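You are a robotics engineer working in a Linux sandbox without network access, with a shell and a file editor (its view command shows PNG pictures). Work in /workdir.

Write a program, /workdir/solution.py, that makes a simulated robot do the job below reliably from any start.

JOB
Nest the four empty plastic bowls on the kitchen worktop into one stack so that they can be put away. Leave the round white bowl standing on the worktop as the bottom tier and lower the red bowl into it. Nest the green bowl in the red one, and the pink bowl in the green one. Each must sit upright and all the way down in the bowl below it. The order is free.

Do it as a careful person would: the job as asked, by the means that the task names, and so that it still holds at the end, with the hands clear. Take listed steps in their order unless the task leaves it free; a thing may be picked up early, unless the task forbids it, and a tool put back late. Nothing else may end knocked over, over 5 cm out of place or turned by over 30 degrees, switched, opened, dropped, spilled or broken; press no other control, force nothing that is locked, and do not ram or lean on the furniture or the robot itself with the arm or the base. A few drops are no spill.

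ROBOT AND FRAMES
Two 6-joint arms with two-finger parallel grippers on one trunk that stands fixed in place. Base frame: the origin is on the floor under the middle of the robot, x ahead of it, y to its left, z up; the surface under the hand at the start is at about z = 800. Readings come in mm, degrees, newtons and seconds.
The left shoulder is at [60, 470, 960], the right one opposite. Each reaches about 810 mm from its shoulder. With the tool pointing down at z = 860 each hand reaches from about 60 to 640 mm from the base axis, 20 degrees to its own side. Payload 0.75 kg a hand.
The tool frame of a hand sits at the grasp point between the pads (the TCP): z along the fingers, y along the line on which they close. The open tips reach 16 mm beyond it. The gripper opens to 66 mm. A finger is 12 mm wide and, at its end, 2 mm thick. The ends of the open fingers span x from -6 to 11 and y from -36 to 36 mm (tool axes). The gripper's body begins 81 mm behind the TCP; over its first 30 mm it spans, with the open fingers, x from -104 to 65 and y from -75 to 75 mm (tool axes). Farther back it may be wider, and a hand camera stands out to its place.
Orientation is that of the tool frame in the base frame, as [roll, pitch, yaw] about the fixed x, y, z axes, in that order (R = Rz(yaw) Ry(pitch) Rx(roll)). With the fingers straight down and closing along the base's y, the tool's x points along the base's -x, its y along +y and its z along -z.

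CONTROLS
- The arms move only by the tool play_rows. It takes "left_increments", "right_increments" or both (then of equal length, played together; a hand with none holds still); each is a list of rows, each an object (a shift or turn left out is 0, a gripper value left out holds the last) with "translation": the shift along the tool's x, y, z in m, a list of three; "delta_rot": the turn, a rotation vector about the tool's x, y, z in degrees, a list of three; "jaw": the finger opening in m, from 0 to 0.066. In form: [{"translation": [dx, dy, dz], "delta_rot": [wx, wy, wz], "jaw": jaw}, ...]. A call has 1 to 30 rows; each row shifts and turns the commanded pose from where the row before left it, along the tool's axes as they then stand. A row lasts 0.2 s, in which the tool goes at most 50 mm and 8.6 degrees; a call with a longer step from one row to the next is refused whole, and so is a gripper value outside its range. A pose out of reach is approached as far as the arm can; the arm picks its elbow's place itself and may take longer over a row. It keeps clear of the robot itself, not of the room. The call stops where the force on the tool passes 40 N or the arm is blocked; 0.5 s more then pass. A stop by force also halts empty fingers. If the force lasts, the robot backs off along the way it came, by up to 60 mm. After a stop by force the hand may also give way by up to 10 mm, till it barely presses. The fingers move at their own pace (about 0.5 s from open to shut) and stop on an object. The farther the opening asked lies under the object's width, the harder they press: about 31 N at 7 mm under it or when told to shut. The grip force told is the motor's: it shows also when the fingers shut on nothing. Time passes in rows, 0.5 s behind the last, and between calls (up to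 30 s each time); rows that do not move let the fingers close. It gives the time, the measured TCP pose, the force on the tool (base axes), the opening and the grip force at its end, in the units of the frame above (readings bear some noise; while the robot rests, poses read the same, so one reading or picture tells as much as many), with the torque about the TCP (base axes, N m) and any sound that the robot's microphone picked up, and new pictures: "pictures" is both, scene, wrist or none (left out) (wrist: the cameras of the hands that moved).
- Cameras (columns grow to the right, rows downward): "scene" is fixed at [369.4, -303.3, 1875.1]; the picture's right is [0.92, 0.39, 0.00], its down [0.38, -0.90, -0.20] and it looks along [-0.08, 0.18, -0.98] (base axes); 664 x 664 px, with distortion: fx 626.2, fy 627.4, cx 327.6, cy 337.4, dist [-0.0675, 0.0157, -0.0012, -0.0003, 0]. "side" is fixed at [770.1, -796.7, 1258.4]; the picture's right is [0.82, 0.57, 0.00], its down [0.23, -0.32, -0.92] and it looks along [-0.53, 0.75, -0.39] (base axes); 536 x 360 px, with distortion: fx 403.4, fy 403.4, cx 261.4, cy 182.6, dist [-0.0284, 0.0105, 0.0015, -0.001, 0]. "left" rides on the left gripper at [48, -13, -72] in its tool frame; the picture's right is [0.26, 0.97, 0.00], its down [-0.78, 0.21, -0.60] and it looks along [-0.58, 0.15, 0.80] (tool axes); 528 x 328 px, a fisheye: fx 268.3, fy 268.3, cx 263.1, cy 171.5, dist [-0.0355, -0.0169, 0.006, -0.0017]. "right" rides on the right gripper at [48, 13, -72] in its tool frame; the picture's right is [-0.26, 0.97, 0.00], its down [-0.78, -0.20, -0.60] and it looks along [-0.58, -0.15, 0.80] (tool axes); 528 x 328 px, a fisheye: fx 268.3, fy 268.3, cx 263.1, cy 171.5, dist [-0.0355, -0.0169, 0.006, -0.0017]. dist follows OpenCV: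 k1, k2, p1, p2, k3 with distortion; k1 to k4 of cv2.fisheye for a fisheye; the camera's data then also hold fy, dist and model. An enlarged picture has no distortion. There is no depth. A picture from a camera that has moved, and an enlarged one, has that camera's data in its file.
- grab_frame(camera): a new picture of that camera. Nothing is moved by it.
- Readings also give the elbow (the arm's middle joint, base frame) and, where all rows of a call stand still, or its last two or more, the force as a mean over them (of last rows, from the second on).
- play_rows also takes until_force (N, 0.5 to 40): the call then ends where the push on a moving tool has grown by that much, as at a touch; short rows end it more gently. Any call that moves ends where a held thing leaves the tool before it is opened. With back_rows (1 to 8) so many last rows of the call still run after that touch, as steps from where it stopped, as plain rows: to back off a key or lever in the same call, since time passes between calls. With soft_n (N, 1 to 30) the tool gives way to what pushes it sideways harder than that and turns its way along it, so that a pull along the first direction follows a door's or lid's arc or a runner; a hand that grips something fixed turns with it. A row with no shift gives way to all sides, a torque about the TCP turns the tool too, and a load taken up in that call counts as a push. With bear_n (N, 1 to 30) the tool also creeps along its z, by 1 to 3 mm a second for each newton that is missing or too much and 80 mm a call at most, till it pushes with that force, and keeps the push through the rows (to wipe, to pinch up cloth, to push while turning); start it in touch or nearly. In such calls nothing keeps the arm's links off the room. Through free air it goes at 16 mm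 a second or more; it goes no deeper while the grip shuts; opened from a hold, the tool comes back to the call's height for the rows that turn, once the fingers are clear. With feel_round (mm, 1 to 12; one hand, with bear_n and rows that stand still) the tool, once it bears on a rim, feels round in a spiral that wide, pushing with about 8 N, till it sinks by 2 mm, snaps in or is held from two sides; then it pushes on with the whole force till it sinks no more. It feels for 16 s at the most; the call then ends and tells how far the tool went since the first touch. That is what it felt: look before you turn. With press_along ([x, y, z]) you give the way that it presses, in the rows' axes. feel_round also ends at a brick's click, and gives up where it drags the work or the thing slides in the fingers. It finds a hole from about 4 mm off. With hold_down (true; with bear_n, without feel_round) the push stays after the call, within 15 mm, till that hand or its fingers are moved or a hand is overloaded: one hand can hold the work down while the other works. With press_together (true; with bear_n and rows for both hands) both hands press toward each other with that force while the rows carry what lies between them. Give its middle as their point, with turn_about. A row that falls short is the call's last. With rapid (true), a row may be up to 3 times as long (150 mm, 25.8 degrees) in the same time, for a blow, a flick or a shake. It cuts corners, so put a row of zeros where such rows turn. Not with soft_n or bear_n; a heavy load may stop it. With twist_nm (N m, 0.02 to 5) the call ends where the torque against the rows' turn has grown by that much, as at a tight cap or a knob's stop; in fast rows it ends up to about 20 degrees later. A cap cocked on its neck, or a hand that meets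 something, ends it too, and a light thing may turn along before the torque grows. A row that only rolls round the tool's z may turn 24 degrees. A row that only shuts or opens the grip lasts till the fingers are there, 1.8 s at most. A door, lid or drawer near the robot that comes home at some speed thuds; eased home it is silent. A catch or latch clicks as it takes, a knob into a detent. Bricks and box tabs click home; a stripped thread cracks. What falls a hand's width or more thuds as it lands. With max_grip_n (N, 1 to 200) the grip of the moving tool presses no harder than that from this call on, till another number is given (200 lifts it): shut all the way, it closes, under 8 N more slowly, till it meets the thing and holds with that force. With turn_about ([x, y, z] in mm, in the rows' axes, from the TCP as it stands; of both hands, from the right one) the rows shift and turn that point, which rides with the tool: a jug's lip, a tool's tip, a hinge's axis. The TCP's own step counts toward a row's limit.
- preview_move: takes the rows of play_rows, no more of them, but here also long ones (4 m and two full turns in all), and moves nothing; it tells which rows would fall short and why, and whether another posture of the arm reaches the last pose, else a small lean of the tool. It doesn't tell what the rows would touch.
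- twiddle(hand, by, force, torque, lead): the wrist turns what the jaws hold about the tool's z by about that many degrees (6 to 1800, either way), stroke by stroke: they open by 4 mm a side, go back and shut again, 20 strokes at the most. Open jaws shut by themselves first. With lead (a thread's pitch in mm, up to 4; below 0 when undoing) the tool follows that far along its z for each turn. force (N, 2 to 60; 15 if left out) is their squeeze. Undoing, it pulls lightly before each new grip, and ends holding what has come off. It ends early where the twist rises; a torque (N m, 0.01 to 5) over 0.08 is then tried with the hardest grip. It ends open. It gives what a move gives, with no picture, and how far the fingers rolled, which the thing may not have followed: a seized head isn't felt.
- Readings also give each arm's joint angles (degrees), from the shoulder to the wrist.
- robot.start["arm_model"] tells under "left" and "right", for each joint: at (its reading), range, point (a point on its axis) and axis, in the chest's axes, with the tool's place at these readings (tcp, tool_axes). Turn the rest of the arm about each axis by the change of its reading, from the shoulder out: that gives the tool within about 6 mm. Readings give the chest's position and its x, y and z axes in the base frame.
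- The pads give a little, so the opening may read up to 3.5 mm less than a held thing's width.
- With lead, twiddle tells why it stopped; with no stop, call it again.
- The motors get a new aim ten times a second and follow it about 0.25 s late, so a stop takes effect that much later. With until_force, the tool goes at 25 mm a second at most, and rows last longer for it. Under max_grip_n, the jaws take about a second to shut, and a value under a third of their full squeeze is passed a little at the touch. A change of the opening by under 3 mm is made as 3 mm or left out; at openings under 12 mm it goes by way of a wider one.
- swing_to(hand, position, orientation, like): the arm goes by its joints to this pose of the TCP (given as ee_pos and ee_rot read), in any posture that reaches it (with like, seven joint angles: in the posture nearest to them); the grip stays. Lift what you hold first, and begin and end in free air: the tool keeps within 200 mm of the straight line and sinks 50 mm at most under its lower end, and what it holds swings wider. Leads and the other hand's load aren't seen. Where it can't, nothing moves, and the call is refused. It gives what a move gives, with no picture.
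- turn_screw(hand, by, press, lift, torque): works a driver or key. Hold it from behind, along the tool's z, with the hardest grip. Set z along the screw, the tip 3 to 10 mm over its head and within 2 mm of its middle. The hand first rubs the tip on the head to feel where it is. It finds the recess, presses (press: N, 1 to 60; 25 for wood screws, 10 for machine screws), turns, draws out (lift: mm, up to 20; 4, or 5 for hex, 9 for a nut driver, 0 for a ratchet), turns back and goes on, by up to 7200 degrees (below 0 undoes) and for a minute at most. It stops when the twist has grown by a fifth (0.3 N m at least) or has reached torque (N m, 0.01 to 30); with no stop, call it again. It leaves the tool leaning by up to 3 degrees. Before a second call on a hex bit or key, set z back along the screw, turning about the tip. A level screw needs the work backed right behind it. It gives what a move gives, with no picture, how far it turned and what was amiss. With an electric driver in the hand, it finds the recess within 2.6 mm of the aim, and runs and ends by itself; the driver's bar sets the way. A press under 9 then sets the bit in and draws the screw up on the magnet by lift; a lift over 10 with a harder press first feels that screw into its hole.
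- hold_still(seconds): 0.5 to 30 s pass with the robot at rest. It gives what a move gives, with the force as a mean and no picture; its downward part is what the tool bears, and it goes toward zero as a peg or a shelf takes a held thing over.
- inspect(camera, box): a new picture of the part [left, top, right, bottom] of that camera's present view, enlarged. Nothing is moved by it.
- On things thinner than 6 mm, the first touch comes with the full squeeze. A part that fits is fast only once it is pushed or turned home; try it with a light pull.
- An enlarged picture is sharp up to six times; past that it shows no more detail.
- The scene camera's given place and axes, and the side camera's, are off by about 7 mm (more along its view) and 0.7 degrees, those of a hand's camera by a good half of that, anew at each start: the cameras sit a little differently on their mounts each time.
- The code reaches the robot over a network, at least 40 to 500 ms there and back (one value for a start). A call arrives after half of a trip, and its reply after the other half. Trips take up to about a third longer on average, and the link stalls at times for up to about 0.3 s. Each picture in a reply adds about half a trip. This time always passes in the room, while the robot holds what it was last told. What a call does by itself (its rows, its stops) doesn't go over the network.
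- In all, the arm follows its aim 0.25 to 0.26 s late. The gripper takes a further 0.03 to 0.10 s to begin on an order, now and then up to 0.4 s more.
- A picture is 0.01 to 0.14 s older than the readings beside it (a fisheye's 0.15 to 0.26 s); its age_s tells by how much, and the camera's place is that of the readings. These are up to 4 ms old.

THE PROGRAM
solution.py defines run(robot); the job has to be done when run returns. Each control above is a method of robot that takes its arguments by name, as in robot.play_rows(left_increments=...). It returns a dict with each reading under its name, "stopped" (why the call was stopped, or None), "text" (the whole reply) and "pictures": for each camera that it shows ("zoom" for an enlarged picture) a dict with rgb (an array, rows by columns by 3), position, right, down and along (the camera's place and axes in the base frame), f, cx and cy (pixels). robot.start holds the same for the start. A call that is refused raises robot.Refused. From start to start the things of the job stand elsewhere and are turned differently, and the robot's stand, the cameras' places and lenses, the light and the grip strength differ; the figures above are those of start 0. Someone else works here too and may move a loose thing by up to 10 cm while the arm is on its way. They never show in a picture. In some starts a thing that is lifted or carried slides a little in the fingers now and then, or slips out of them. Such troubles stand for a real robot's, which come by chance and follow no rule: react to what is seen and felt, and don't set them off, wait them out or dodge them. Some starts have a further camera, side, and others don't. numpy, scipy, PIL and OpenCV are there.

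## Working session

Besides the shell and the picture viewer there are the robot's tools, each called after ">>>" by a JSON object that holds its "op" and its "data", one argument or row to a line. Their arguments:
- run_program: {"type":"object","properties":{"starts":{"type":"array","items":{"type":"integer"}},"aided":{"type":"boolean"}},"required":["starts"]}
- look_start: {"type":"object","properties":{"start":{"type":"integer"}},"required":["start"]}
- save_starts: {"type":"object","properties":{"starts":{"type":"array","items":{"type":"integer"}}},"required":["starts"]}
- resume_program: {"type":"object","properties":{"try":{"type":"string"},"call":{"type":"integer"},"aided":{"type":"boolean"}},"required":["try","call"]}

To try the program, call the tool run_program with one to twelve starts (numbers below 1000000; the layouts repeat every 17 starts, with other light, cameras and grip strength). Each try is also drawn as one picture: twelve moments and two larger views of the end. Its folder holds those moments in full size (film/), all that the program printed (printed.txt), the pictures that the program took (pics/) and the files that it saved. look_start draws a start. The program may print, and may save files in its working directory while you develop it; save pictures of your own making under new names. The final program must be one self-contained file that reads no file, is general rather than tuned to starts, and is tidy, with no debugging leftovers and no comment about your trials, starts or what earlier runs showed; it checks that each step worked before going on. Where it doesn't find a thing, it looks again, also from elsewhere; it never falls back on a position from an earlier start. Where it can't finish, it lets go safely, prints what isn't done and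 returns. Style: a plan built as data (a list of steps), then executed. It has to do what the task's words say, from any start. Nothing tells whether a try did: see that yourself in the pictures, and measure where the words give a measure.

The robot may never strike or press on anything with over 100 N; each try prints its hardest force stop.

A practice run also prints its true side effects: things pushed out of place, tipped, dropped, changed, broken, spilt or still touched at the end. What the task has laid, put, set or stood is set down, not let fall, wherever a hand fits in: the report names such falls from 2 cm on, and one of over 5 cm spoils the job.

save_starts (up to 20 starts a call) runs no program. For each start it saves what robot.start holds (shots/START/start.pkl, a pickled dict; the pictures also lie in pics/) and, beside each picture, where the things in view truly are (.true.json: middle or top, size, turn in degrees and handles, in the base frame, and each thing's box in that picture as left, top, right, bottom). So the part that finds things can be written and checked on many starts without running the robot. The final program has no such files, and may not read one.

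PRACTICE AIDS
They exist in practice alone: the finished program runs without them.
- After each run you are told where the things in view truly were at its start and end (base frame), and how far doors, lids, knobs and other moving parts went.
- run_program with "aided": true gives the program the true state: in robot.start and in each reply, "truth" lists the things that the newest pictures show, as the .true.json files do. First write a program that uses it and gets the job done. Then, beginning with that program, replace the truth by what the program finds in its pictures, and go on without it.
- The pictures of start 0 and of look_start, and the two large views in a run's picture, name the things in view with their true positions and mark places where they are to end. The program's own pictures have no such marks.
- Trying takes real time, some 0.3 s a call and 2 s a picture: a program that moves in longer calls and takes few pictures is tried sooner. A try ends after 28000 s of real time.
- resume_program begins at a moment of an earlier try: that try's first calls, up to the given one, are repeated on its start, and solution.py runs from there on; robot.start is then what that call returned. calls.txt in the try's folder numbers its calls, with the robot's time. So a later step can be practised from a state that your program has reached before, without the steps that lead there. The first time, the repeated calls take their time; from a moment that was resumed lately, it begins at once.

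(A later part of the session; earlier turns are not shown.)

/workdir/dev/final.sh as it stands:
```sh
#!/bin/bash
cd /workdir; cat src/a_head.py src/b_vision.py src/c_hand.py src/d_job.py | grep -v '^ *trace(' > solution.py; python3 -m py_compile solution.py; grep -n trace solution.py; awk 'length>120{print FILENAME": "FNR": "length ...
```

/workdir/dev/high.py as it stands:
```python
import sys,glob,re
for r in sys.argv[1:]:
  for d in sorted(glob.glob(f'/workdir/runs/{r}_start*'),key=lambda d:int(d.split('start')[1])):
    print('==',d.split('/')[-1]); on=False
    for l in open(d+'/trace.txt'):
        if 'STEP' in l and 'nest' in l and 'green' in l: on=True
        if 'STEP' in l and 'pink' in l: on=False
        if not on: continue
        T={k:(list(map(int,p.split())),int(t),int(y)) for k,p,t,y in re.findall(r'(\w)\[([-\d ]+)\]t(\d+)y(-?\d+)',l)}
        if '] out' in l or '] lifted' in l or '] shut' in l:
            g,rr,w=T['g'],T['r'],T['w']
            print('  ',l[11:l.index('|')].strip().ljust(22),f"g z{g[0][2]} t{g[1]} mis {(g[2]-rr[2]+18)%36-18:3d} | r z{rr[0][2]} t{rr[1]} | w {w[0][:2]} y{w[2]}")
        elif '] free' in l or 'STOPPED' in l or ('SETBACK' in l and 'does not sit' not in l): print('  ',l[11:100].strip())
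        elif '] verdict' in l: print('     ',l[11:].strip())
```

```bash
cd /workdir && python3 dev/high.py 022 | grep -v "lifted\|-12 0 "
```

```text
== 022_start1
   out                    g z870 t6 mis -15 | r z863 t0 | w [404, -105] y-90
      verdict  False 3.9 5.0
      verdict  False 4.5 5.4
   free     3.559220662415555 15
   out      20 2 0        g z870 t5 mis -14 | r z863 t0 | w [403, -106] y-90
   out      14 7 16       g z867 t5 mis  -5 | r z863 t0 | w [401, -112] y-86
   out      6 12 -16      g z864 t0 mis  -6 | r z863 t0 | w [401, -112] y-86
   out      6 -4 -16      g z864 t0 mis  -6 | r z863 t0 | w [401, -112] y-86
      verdict  True -1.9 1.3
== 022_start8
   out                    g z872 t9 mis -18 | r z863 t0 | w [399, -65] y-79
      verdict  False 6.5 9.2
      verdict  False 6.5 9.6
   free     3.2144022377333386 -45
   out      20 2 0        g z872 t9 mis -18 | r z863 t0 | w [399, -65] y-79
   out      14 7 16       g z866 t0 mis -11 | r z863 t0 | w [398, -69] y-75
   out      6 12 -16      g z866 t1 mis -12 | r z863 t0 | w [393, -78] y-86
   out      6 -4 -16      g z866 t1 mis -11 | r z863 t0 | w [393, -78] y-86
      verdict  True 0.2 0.9
== 022_start9
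   out                    g z867 t1 mis -17 | r z863 t0 | w [451, -101] y-88
      verdict  False 1.7 0.5
      verdict  False 1.5 0.8
   free     -5.091915397372418 0
   out      20 2 0        g z867 t1 mis -16 | r z863 t0 | w [451, -101] y-88
   out      14 7 16       g z864 t0 mis  -4 | r z863 t0 | w [448, -110] y-83
   out      6 12 -16      g z864 t0 mis  -6 | r z863 t0 | w [447, -112] y-85
   out      6 -4 -16      g z864 t0 mis  -6 | r z863 t0 | w [447, -112] y-86
      verdict  True -2.0 1.5
== 022_start11
   out                    g z866 t0 mis  10 | r z863 t0 | w [400, -105] y-88
      verdict  True -0.5 1.9
== 022_start13
   out                    g z869 t3 mis  16 | r z863 t0 | w [451, -151] y-90
      verdict  False 3.4 1.6
      verdict  False 3.3 1.6
   free     -0.9601145596078595 0
   out      20 2 0        g z868 t2 mis  15 | r z863 t0 | w [450, -153] y-89
   out      14 7 16       g z868 t1 mis  16 | r z863 t0 | w [450, -157] y-86
   out      6 12 -16      g z865 t1 mis   1 | r z863 t0 | w [447, -162] y-90
   out      6 -4 -16      g z864 t0 mis   0 | r z863 t0 | w [447, -162] y-90
      verdict  True -1.4 0.8
== 022_start14
   out                    g z871 t7 mis -14 | r z863 t0 | w [404, -103] y-90
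      verdict  False 3.9 6.5
      verdict  False 4.5 6.4
   free     5.954430961578737 15
   shut     2.2           g z870 t6 mis -12 | r z863 t0 | w [404, -102] y-90
   out                    g z864 t0 mis   3 | r z863 t0 | w [404, -103] y-90
      verdict  True -1.2 2.0
== 022_start15
   out                    g z874 t16 mis -18 | r z863 t0 | w [432, -148] y-88
      verdict  False 7.1 15.5
      verdict  False 7.2 14.5
   free     18.10311991864637 -15
   shut     2.1           g z874 t16 mis -18 | r z863 t0 | w [432, -148] y-88
   out                    g z864 t0 mis  -2 | r z863 t0 | w [432, -148] y-88
      verdict  True -1.4 2.4
== 022_start16
   out                    g z872 t10 mis -14 | r z863 t0 | w [447, -103] y-84
      verdict  False 6.0 9.9
      verdict  False 6.5 11.8
   free     11.107941548904137 0
   shut     2.7           g z872 t9 mis  -5 | r z863 t0 | w [446, -97] y-80
   out                    g z864 t0 mis   3 | r z863 t0 | w [446, -97] y-80
      verdict  True -1.1 2.2
== 022_start18
   out                    g z872 t9 mis -15 | r z863 t0 | w [403, -105] y-91
      verdict  False 4.7 8.2
      verdict  False 5.4 8.6
   free     7.621182562221293 15
   shut     2.3           g z872 t9 mis -14 | r z863 t0 | w [403, -105] y-91
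   out                    g z864 t0 mis   1 | r z863 t0 | w [399, -109] y-90
      verdict  True -0.7 1.6
== 022_start22
   out                    g z869 t4 mis -13 | r z863 t0 | w [451, -103] y-88
      verdict  False 3.6 3.4
      verdict  False 2.9 2.1
   free     0.3782249900161787 30
   out      20 2 0        g z868 t3 mis -13 | r z863 t0 | w [451, -103] y-88
   out      14 7 16       g z864 t0 mis  -7 | r z863 t0 | w [451, -104] y-88
   out      6 12 -16      g z864 t0 mis  -7 | r z863 t0 | w [448, -114] y-102
   out      6 -4 -16      g z864 t0 mis  -7 | r z863 t0 | w [448, -114] y-102
      verdict  True -1.2 2.2
== 022_start25
   out                    g z870 t5 mis  16 | r z863 t0 | w [401, -66] y-78
      verdict  False 5.2 3.0
      verdict  False 4.3 3.2
   free     -1.5107240673530669 -45
   out      20 2 0        g z870 t5 mis  17 | r z863 t0 | w [401, -66] y-78
   out      14 7 16       g z866 t0 mis -10 | r z863 t0 | w [399, -72] y-73
   out      6 12 -16      g z864 t0 mis  -6 | r z863 t0 | w [398, -79] y-80
   out      6 -4 -16      g z864 t0 mis  -6 | r z863 t0 | w [398, -79] y-80
      verdict  True -1.2 1.2
== 022_start26
   out                    g z873 t14 mis -14 | r z863 t0 | w [450, -102] y-86
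      verdict  False 7.1 14.2
      verdict  False 7.3 15.3
   free     16.66475132993253 0
   shut     2.8           g z872 t14 mis  -6 | r z863 t1 | w [449, -97] y-81
   out                    g z864 t0 mis   3 | r z863 t0 | w [448, -97] y-82
      verdict  True -1.2 2.1
```

```bash
cd /workdir && bash dev/final.sh && cp solution.py dev/clean_023.py && diff dev/clean_018.py solution.py; md5sum solution.py
```

```text
975 solution.py
574,575c574,576
< MOST_PROUD = {RED: 5.0, GREEN: 2.5, PINK: 1.5}  # how far over its seat a rim may be seen to lie
< RESEATS = 3
---
> MOST_PROUD = {RED: 5.0, GREEN: 0.8, PINK: 1.5}  # how far over its seat a rim may be seen to lie
> RESEATS = 3  # for each bowl
> STROKES = 2  # in all, since each draws the stack along by about a centimetre
613c614
<         self.reseats = Counter()
---
>         self.reseats, self.strokes = Counter(), 0
671a673,679
>     def sight_closely(self, hand, bowl, rim):
>         """The rim of the stack's top bowl, as the hand sees it from just above."""
>         fit = best([fit_bowl(hand.look(), bowl, rim, lean=2, rise=3, reach=10, rim_only=True)], 0.2)
>         if not fit:
>             raise Setback(f"the {hand.side} hand does not see the {bowl.name} bowl")
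>         return Rim(fit.at, fit.normal)
> 
736c744
<             steps = [Step(action, hand, self.top) for action in (self.loosen, self.nest, self.check)]
---
>             steps = [Step(self.reseat, hand, self.top), Step(self.check, hand, self.top)]
767a776,806
>     def loosen(self, hand, bowl, rim, depth, aside):
>         """Lift the stack's top bowl a little."""
>         pose = hand.pinch_pose(bowl, rim, depth, aside)
>         hand.move(hand.within_reach(backed(pose, depth + 20), pose.at), pace=15, jaw=16, within=3)
>         rim = self.sight_closely(hand, bowl, rim)
>         self.grasp(hand, bowl, rim, hand.pinch_pose(bowl, rim, depth, aside))
>         self.top = BOWLS[BOWLS.index(bowl) - 1]
>         self.places[WHITE] = at_height(hand.held.at - hand.bias, WORKTOP + WHITE.height)
>         # It is put back turned: by half a flat at first, and by less each further time.
>         self.corners = hand.bearing(rim.at) + aside + hand.corner() - hand.twist() + FLAT / (1 + self.reseats[bowl])
> 
>     def stroke(self, hand, bowl, rim):
>         """Turn the stack's top bowl to and fro with one pad on its inner wall, so that it finds the flats below."""
>         opening, aside = 44.0, -20 * hand.inward  # from this side the stack is drawn along the worktop, not off it
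> 
>         def pad_to(depth, outward, turned, **manner):
>             pose = hand.pinch_pose(bowl, rim, depth, aside + turned)
>             at = pose.at - pose.axes[:, 1] * hand.inward * (opening / 2 + 1 + outward)
>             hand.move(hand.within_reach(Pose(at, pose.axes), pose.at), **manner)
> 
>         if not self.strokes:
>             self.corners += FLAT / 2  # so far it has to turn to sink
>         self.strokes += 1
>         pad_to(-15, -12, 0, pace=15, jaw=opening)
>         pad_to(20, -12, 0, pace=8, within=3)
>         rim = self.sight_closely(hand, bowl, rim)
>         for depth, outward, turned in ((20, 2, 0), (14, 7, 16), (6, 12, -16), (6, -4, -16)):
>             pad_to(depth, outward, turned, pace=4)
>         hand.back_out(48)
>         self.seated.pop(bowl)
> 
802,824d840
<     def loosen(self, hand, bowl):
<         """Lift a badly seated bowl a little, by the part of its wall that stands highest out of the stack."""
<         self.reseats[bowl] += 1
<         rim, white = next(self.stack_views(hand, bowl), (None, None))
<         if not rim:
<             raise Setback(f"the {bowl.name} bowl is not in the stack")
<         aside = max(SIDES, key=lambda aside: hand.heading(rim.at, aside)[:, 0] @ rim.normal - abs(aside) / 2000)
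<         free_wall = hand.pinch_pose(bowl, rim, TIP, aside).at[2] - white[2]
<         if free_wall < 5:
<             self.reseats[bowl] = RESEATS
<             raise Setback(f"the {bowl.name} bowl lies too deep in the stack to be pinched again")
<         depth = np.clip(free_wall, 10, TIP)
<         pose = hand.pinch_pose(bowl, rim, depth, aside)
<         hand.move(hand.within_reach(backed(pose, depth + 20), pose.at), pace=15, jaw=16, within=3)
<         fit = best([fit_bowl(hand.look(), bowl, rim, lean=2, rise=3, reach=10, rim_only=True)], 0.2)
<         if not fit:
<             raise Setback(f"the {hand.side} hand does not see the {bowl.name} bowl")
<         self.grasp(hand, bowl, fit, hand.pinch_pose(bowl, fit, depth, aside))
<         self.top = BOWLS[BOWLS.index(bowl) - 1]
<         self.places[WHITE] = at_height(hand.held.at - hand.bias, WORKTOP + WHITE.height)
<         # It is put back turned: by half a flat at first, and by less each further time.
<         self.corners = hand.bearing(fit.at) + aside + hand.corner() - hand.twist() + FLAT / (1 + self.reseats[bowl])
< 
875a892,908
> 
>     def reseat(self, hand, bowl):
>         """Lift a badly seated bowl where its wall stands highest and nest it anew, or stroke it if it lies too deep."""
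>         self.reseats[bowl] += 1
>         rim, white = next(self.stack_views(hand, bowl), (None, None))
>         if not rim:
>             raise Setback(f"the {bowl.name} bowl is not in the stack")
>         aside = max(SIDES, key=lambda aside: hand.heading(rim.at, aside)[:, 0] @ rim.normal - abs(aside) / 2000)
>         free_wall = hand.pinch_pose(bowl, rim, TIP, aside).at[2] - white[2]
>         if free_wall >= 5:
>             self.loosen(hand, bowl, rim, np.clip(free_wall, 10, TIP), aside)
>             self.nest(hand, bowl)
>         elif self.strokes < STROKES:
>             self.stroke(hand, bowl, rim)
>         else:
>             self.reseats[bowl] = RESEATS
>             raise Setback(f"the {bowl.name} bowl lies too deep in the stack to be pinched again")
d15bcf4ecff0a4281108386167a7b427  solution.py
```

>>> {"op": "run_program", "data": {
  "starts": [300,301,302,303,304,305,306,307,308,309,310,311]
}}

```text
start 300: the program ran to its end; ended at 111 s after 78 calls; force stops 0; side effects: none; picture: runs/023_start300/film.png
truly, at the start (base frame, mm): soup bowl middle [405.0, -305.0, 830.0], turned 122.0 degrees; soup bowl middle [405.0, -100.0, 836.0], turned -90.0 degrees; dessert bowl middle [400.0, 80.0, 828.0], turned -90.0 degrees; coconut bowl middle [395.0, 277.0, 831.0], turned 167.0 degrees; steel fork middle [725.0, -100.0, 889.0], turned -178.0 degrees
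truly, at the end (base frame, mm): soup bowl middle [402.0, -102.0, 834.0], turned 132.0 degrees; soup bowl middle [402.0, -101.0, 836.0], turned -87.0 degrees; dessert bowl middle [402.0, -102.0, 836.0], turned -82.0 degrees; coconut bowl middle [402.0, -102.0, 848.0], turned 134.0 degrees
The four bowls are nested.

start 301: the program ran to its end; ended at 191 s after 121 calls; force stops 0; side effects: none; picture: runs/023_start301/film.png
truly, at the start (base frame, mm): soup bowl middle [555.0, -281.0, 830.0], turned -86.0 degrees; soup bowl middle [557.0, -81.0, 836.0], turned 85.0 degrees; dessert bowl middle [508.0, 131.0, 828.0], turned -92.0 degrees; coconut bowl middle [495.0, 388.0, 831.0], turned -162.0 degrees; saucepan middle [232.0, -968.0, 948.0], turned -140.0 degrees; back burner knob middle [70.0, -748.0, 823.0], turned to 0.0 degrees (shut 0.0, open 160.0); rice cooker lever middle [604.0, -950.0, 868.0], slid to -0.0 (shut 0.0, open 18.0); oil bottle cap middle [750.0, -828.0, 991.0], turned -90.0 degrees
truly, at the end (base frame, mm): soup bowl middle [548.0, -82.0, 834.0], turned -59.0 degrees; soup bowl middle [550.0, -82.0, 836.0], turned 86.0 degrees; dessert bowl middle [548.0, -82.0, 836.0], turned -99.0 degrees; coconut bowl middle [548.0, -82.0, 848.0], turned 153.0 degrees
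truly, parts that move: back burner knob turns from 0 (shut) to 160 (open) degrees: 0 at the start, 0 to 0 on the way, 0 at the end; rice cooker lever slides from 0 (shut) to 18 (open) mm: -0 at the start, -0 to -0 on the way, -0 at the end; bike handlebar turns from -60 (shut) to 60 (open) degrees: -42 at the start, -42 to -42 on the way, -42 at the end
The four bowls are nested.

start 302: the program ran to its end; ended at 135 s after 96 calls; force stops 0; side effects: none; picture: runs/023_start302/film.png
truly, at the start (base frame, mm): soup bowl middle [465.0, -334.0, 830.0], turned -178.0 degrees; soup bowl middle [455.0, -150.0, 836.0], turned -90.0 degrees; dessert bowl middle [450.0, 30.0, 828.0], turned -90.0 degrees; coconut bowl middle [449.0, 266.0, 831.0], turned -53.0 degrees
truly, at the end (base frame, mm): soup bowl middle [449.0, -154.0, 834.0], turned -161.0 degrees; soup bowl middle [449.0, -152.0, 836.0], turned -88.0 degrees; dessert bowl middle [449.0, -154.0, 836.0], turned -88.0 degrees; coconut bowl middle [449.0, -154.0, 848.0], turned -52.0 degrees
truly, parts that move: bike handlebar turns from -60 (shut) to 60 (open) degrees: -42 at the start, -42 to -42 on the way, -42 at the end
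The four bowls are nested.

start 303: the program ran to its end; ended at 113 s after 79 calls; force stops 0; side effects: none; picture: runs/023_start303/film.png
truly, at the start (base frame, mm): soup bowl middle [475.0, -329.0, 830.0], turned 86.0 degrees; soup bowl middle [405.0, -100.0, 836.0], turned -90.0 degrees; dessert bowl middle [400.0, 80.0, 828.0], turned -90.0 degrees; coconut bowl middle [391.0, 265.0, 831.0], turned -177.0 degrees; steel fork middle [725.0, -100.0, 889.0], turned -178.0 degrees; rice paddle middle [760.0, -110.0, 899.0], turned 0.0 degrees
truly, at the end (base frame, mm): soup bowl middle [400.0, -102.0, 834.0], turned 97.0 degrees; soup bowl middle [400.0, -103.0, 836.0], turned -88.0 degrees; dessert bowl middle [400.0, -102.0, 836.0], turned -80.0 degrees; coconut bowl middle [400.0, -102.0, 848.0], turned 136.0 degrees
The four bowls are nested.

start 304: the program ran to its end; ended at 144 s after 91 calls; force stops 0; side effects: none; picture: runs/023_start304/film.png
truly, at the start (base frame, mm): soup bowl middle [496.0, -410.0, 830.0], turned -150.0 degrees; soup bowl middle [437.0, -146.0, 836.0], turned -91.0 degrees; dessert bowl middle [387.0, 29.0, 828.0], turned -88.0 degrees; coconut bowl middle [395.0, 304.0, 831.0], turned 169.0 degrees; steel fork middle [725.0, -150.0, 889.0], turned -178.0 degrees; rice paddle middle [760.0, -160.0, 899.0], turned 0.0 degrees
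truly, at the end (base frame, mm): soup bowl middle [430.0, -151.0, 834.0], turned -123.0 degrees; soup bowl middle [431.0, -150.0, 836.0], turned -89.0 degrees; dessert bowl middle [430.0, -151.0, 836.0], turned -122.0 degrees; coconut bowl middle [430.0, -151.0, 848.0], turned 130.0 degrees
truly, parts that move: bike handlebar turns from -60 (shut) to 60 (open) degrees: -42 at the start, -42 to -42 on the way, -42 at the end
The four bowls are nested.

start 305: the program ran to its end; ended at 110 s after 73 calls; force stops 0; side effects: none; picture: runs/023_start305/film.png
truly, at the start (base frame, mm): soup bowl middle [507.0, -340.0, 830.0], turned -27.0 degrees; soup bowl middle [455.0, -100.0, 836.0], turned -90.0 degrees; dessert bowl middle [462.0, 131.0, 828.0], turned -5.0 degrees; coconut bowl middle [456.0, 309.0, 831.0], turned 97.0 degrees
truly, at the end (base frame, mm): soup bowl middle [451.0, -99.0, 834.0], turned -12.0 degrees; soup bowl middle [451.0, -101.0, 836.0], turned -87.0 degrees; dessert bowl middle [451.0, -99.0, 836.0], turned -15.0 degrees; coconut bowl middle [451.0, -99.0, 848.0], turned 57.0 degrees
truly, parts that move: bike handlebar turns from -60 (shut) to 60 (open) degrees: -42 at the start, -42 to -42 on the way, -42 at the end
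The four bowls are nested.

start 306: the program ran to its end; ended at 142 s after 84 calls; force stops 0; side effects: none; picture: runs/023_start306/film.png
truly, at the start (base frame, mm): soup bowl middle [414.0, -336.0, 830.0], turned -141.0 degrees; soup bowl middle [405.0, -100.0, 836.0], turned -90.0 degrees; dessert bowl middle [383.0, 89.0, 828.0], turned -85.0 degrees; coconut bowl middle [400.0, 250.0, 831.0], turned -90.0 degrees
truly, at the end (base frame, mm): soup bowl middle [397.0, -100.0, 835.0], turned -109.0 degrees; soup bowl middle [398.0, -100.0, 836.0], turned -90.0 degrees; dessert bowl middle [397.0, -100.0, 837.0], turned -111.0 degrees; coconut bowl middle [398.0, -100.0, 849.0], turned -111.0 degrees
The four bowls are nested.

start 307: the program ran to its end; ended at 117 s after 83 calls; force stops 0; side effects: none; picture: runs/023_start307/film.png
truly, at the start (base frame, mm): soup bowl middle [428.0, -360.0, 830.0], turned -151.0 degrees; soup bowl middle [405.0, -100.0, 836.0], turned -90.0 degrees; dessert bowl middle [400.0, 80.0, 828.0], turned -90.0 degrees; coconut bowl middle [400.0, 250.0, 831.0], turned -90.0 degrees
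truly, at the end (base frame, mm): soup bowl middle [401.0, -101.0, 834.0], turned -116.0 degrees; soup bowl middle [401.0, -101.0, 836.0], turned -90.0 degrees; dessert bowl middle [401.0, -101.0, 836.0], turned -78.0 degrees; coconut bowl middle [401.0, -101.0, 848.0], turned -114.0 degrees
The four bowls are nested.

start 308: the program ran to its end; ended at 132 s after 90 calls; force stops 0; side effects: none; picture: runs/023_start308/film.png
truly, at the start (base frame, mm): soup bowl middle [474.0, -374.0, 830.0], turned -171.0 degrees; soup bowl middle [466.0, -142.0, 836.0], turned 21.0 degrees; dessert bowl middle [436.0, 61.0, 828.0], turned -88.0 degrees; coconut bowl middle [455.0, 315.0, 831.0], turned -85.0 degrees
truly, at the end (base frame, mm): soup bowl middle [461.0, -145.0, 834.0], turned -159.0 degrees; soup bowl middle [462.0, -143.0, 836.0], turned 23.0 degrees; dessert bowl middle [461.0, -145.0, 836.0], turned -123.0 degrees; coconut bowl middle [459.0, -147.0, 850.0], turned -123.0 degrees
truly, parts that move: bike handlebar turns from -60 (shut) to 60 (open) degrees: -42 at the start, -42 to -42 on the way, -42 at the end
The four bowls are nested.

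start 309: the program ran to its end; ended at 190 s after 106 calls; force stops 0; side effects: none; picture: runs/023_start309/film.png
truly, at the start (base frame, mm): soup bowl middle [500.0, -401.0, 830.0], turned -83.0 degrees; soup bowl middle [587.0, -120.0, 836.0], turned -103.0 degrees; dessert bowl middle [450.0, 80.0, 828.0], turned -90.0 degrees; coconut bowl middle [446.0, 316.0, 831.0], turned -179.0 degrees
truly, at the end (base frame, mm): soup bowl middle [581.0, -128.0, 834.0], turned -65.0 degrees; soup bowl middle [582.0, -127.0, 836.0], turned -105.0 degrees; dessert bowl middle [581.0, -128.0, 836.0], turned -133.0 degrees; coconut bowl middle [581.0, -128.0, 848.0], turned 119.0 degrees
truly, parts that move: bike handlebar turns from -60 (shut) to 60 (open) degrees: -42 at the start, -42 to -42 on the way, -42 at the end
The four bowls are nested.

start 310: the program ran to its end; ended at 140 s after 100 calls; force stops 0; side effects: none; picture: runs/023_start310/film.png
truly, at the start (base frame, mm): soup bowl middle [521.0, -333.0, 830.0], turned -89.0 degrees; soup bowl middle [536.0, -150.0, 836.0], turned -84.0 degrees; dessert bowl middle [496.0, 51.0, 828.0], turned 117.0 degrees; coconut bowl middle [501.0, 293.0, 831.0], turned -117.0 degrees
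truly, at the end (base frame, mm): soup bowl middle [534.0, -153.0, 834.0], turned -55.0 degrees; soup bowl middle [534.0, -152.0, 836.0], turned -85.0 degrees; dessert bowl middle [534.0, -153.0, 836.0], turned 85.0 degrees; coconut bowl middle [534.0, -153.0, 848.0], turned -167.0 degrees
The four bowls are nested.

start 311: the program ran to its end; ended at 120 s after 78 calls; force stops 2, the hardest at 40 N; side effects: none; picture: runs/023_start311/film.png
truly, at the start (base frame, mm): soup bowl middle [536.0, -328.0, 830.0], turned -94.0 degrees; soup bowl middle [455.0, -100.0, 836.0], turned -90.0 degrees; dessert bowl middle [450.0, 80.0, 828.0], turned -90.0 degrees; coconut bowl middle [453.0, 275.0, 831.0], turned -80.0 degrees
truly, at the end (base frame, mm): soup bowl middle [449.0, -99.0, 834.0], turned -85.0 degrees; soup bowl middle [451.0, -100.0, 836.0], turned -87.0 degrees; dessert bowl middle [449.0, -99.0, 836.0], turned -82.0 degrees; coconut bowl middle [449.0, -99.0, 848.0], turned -118.0 degrees
The four bowls are nested.
```

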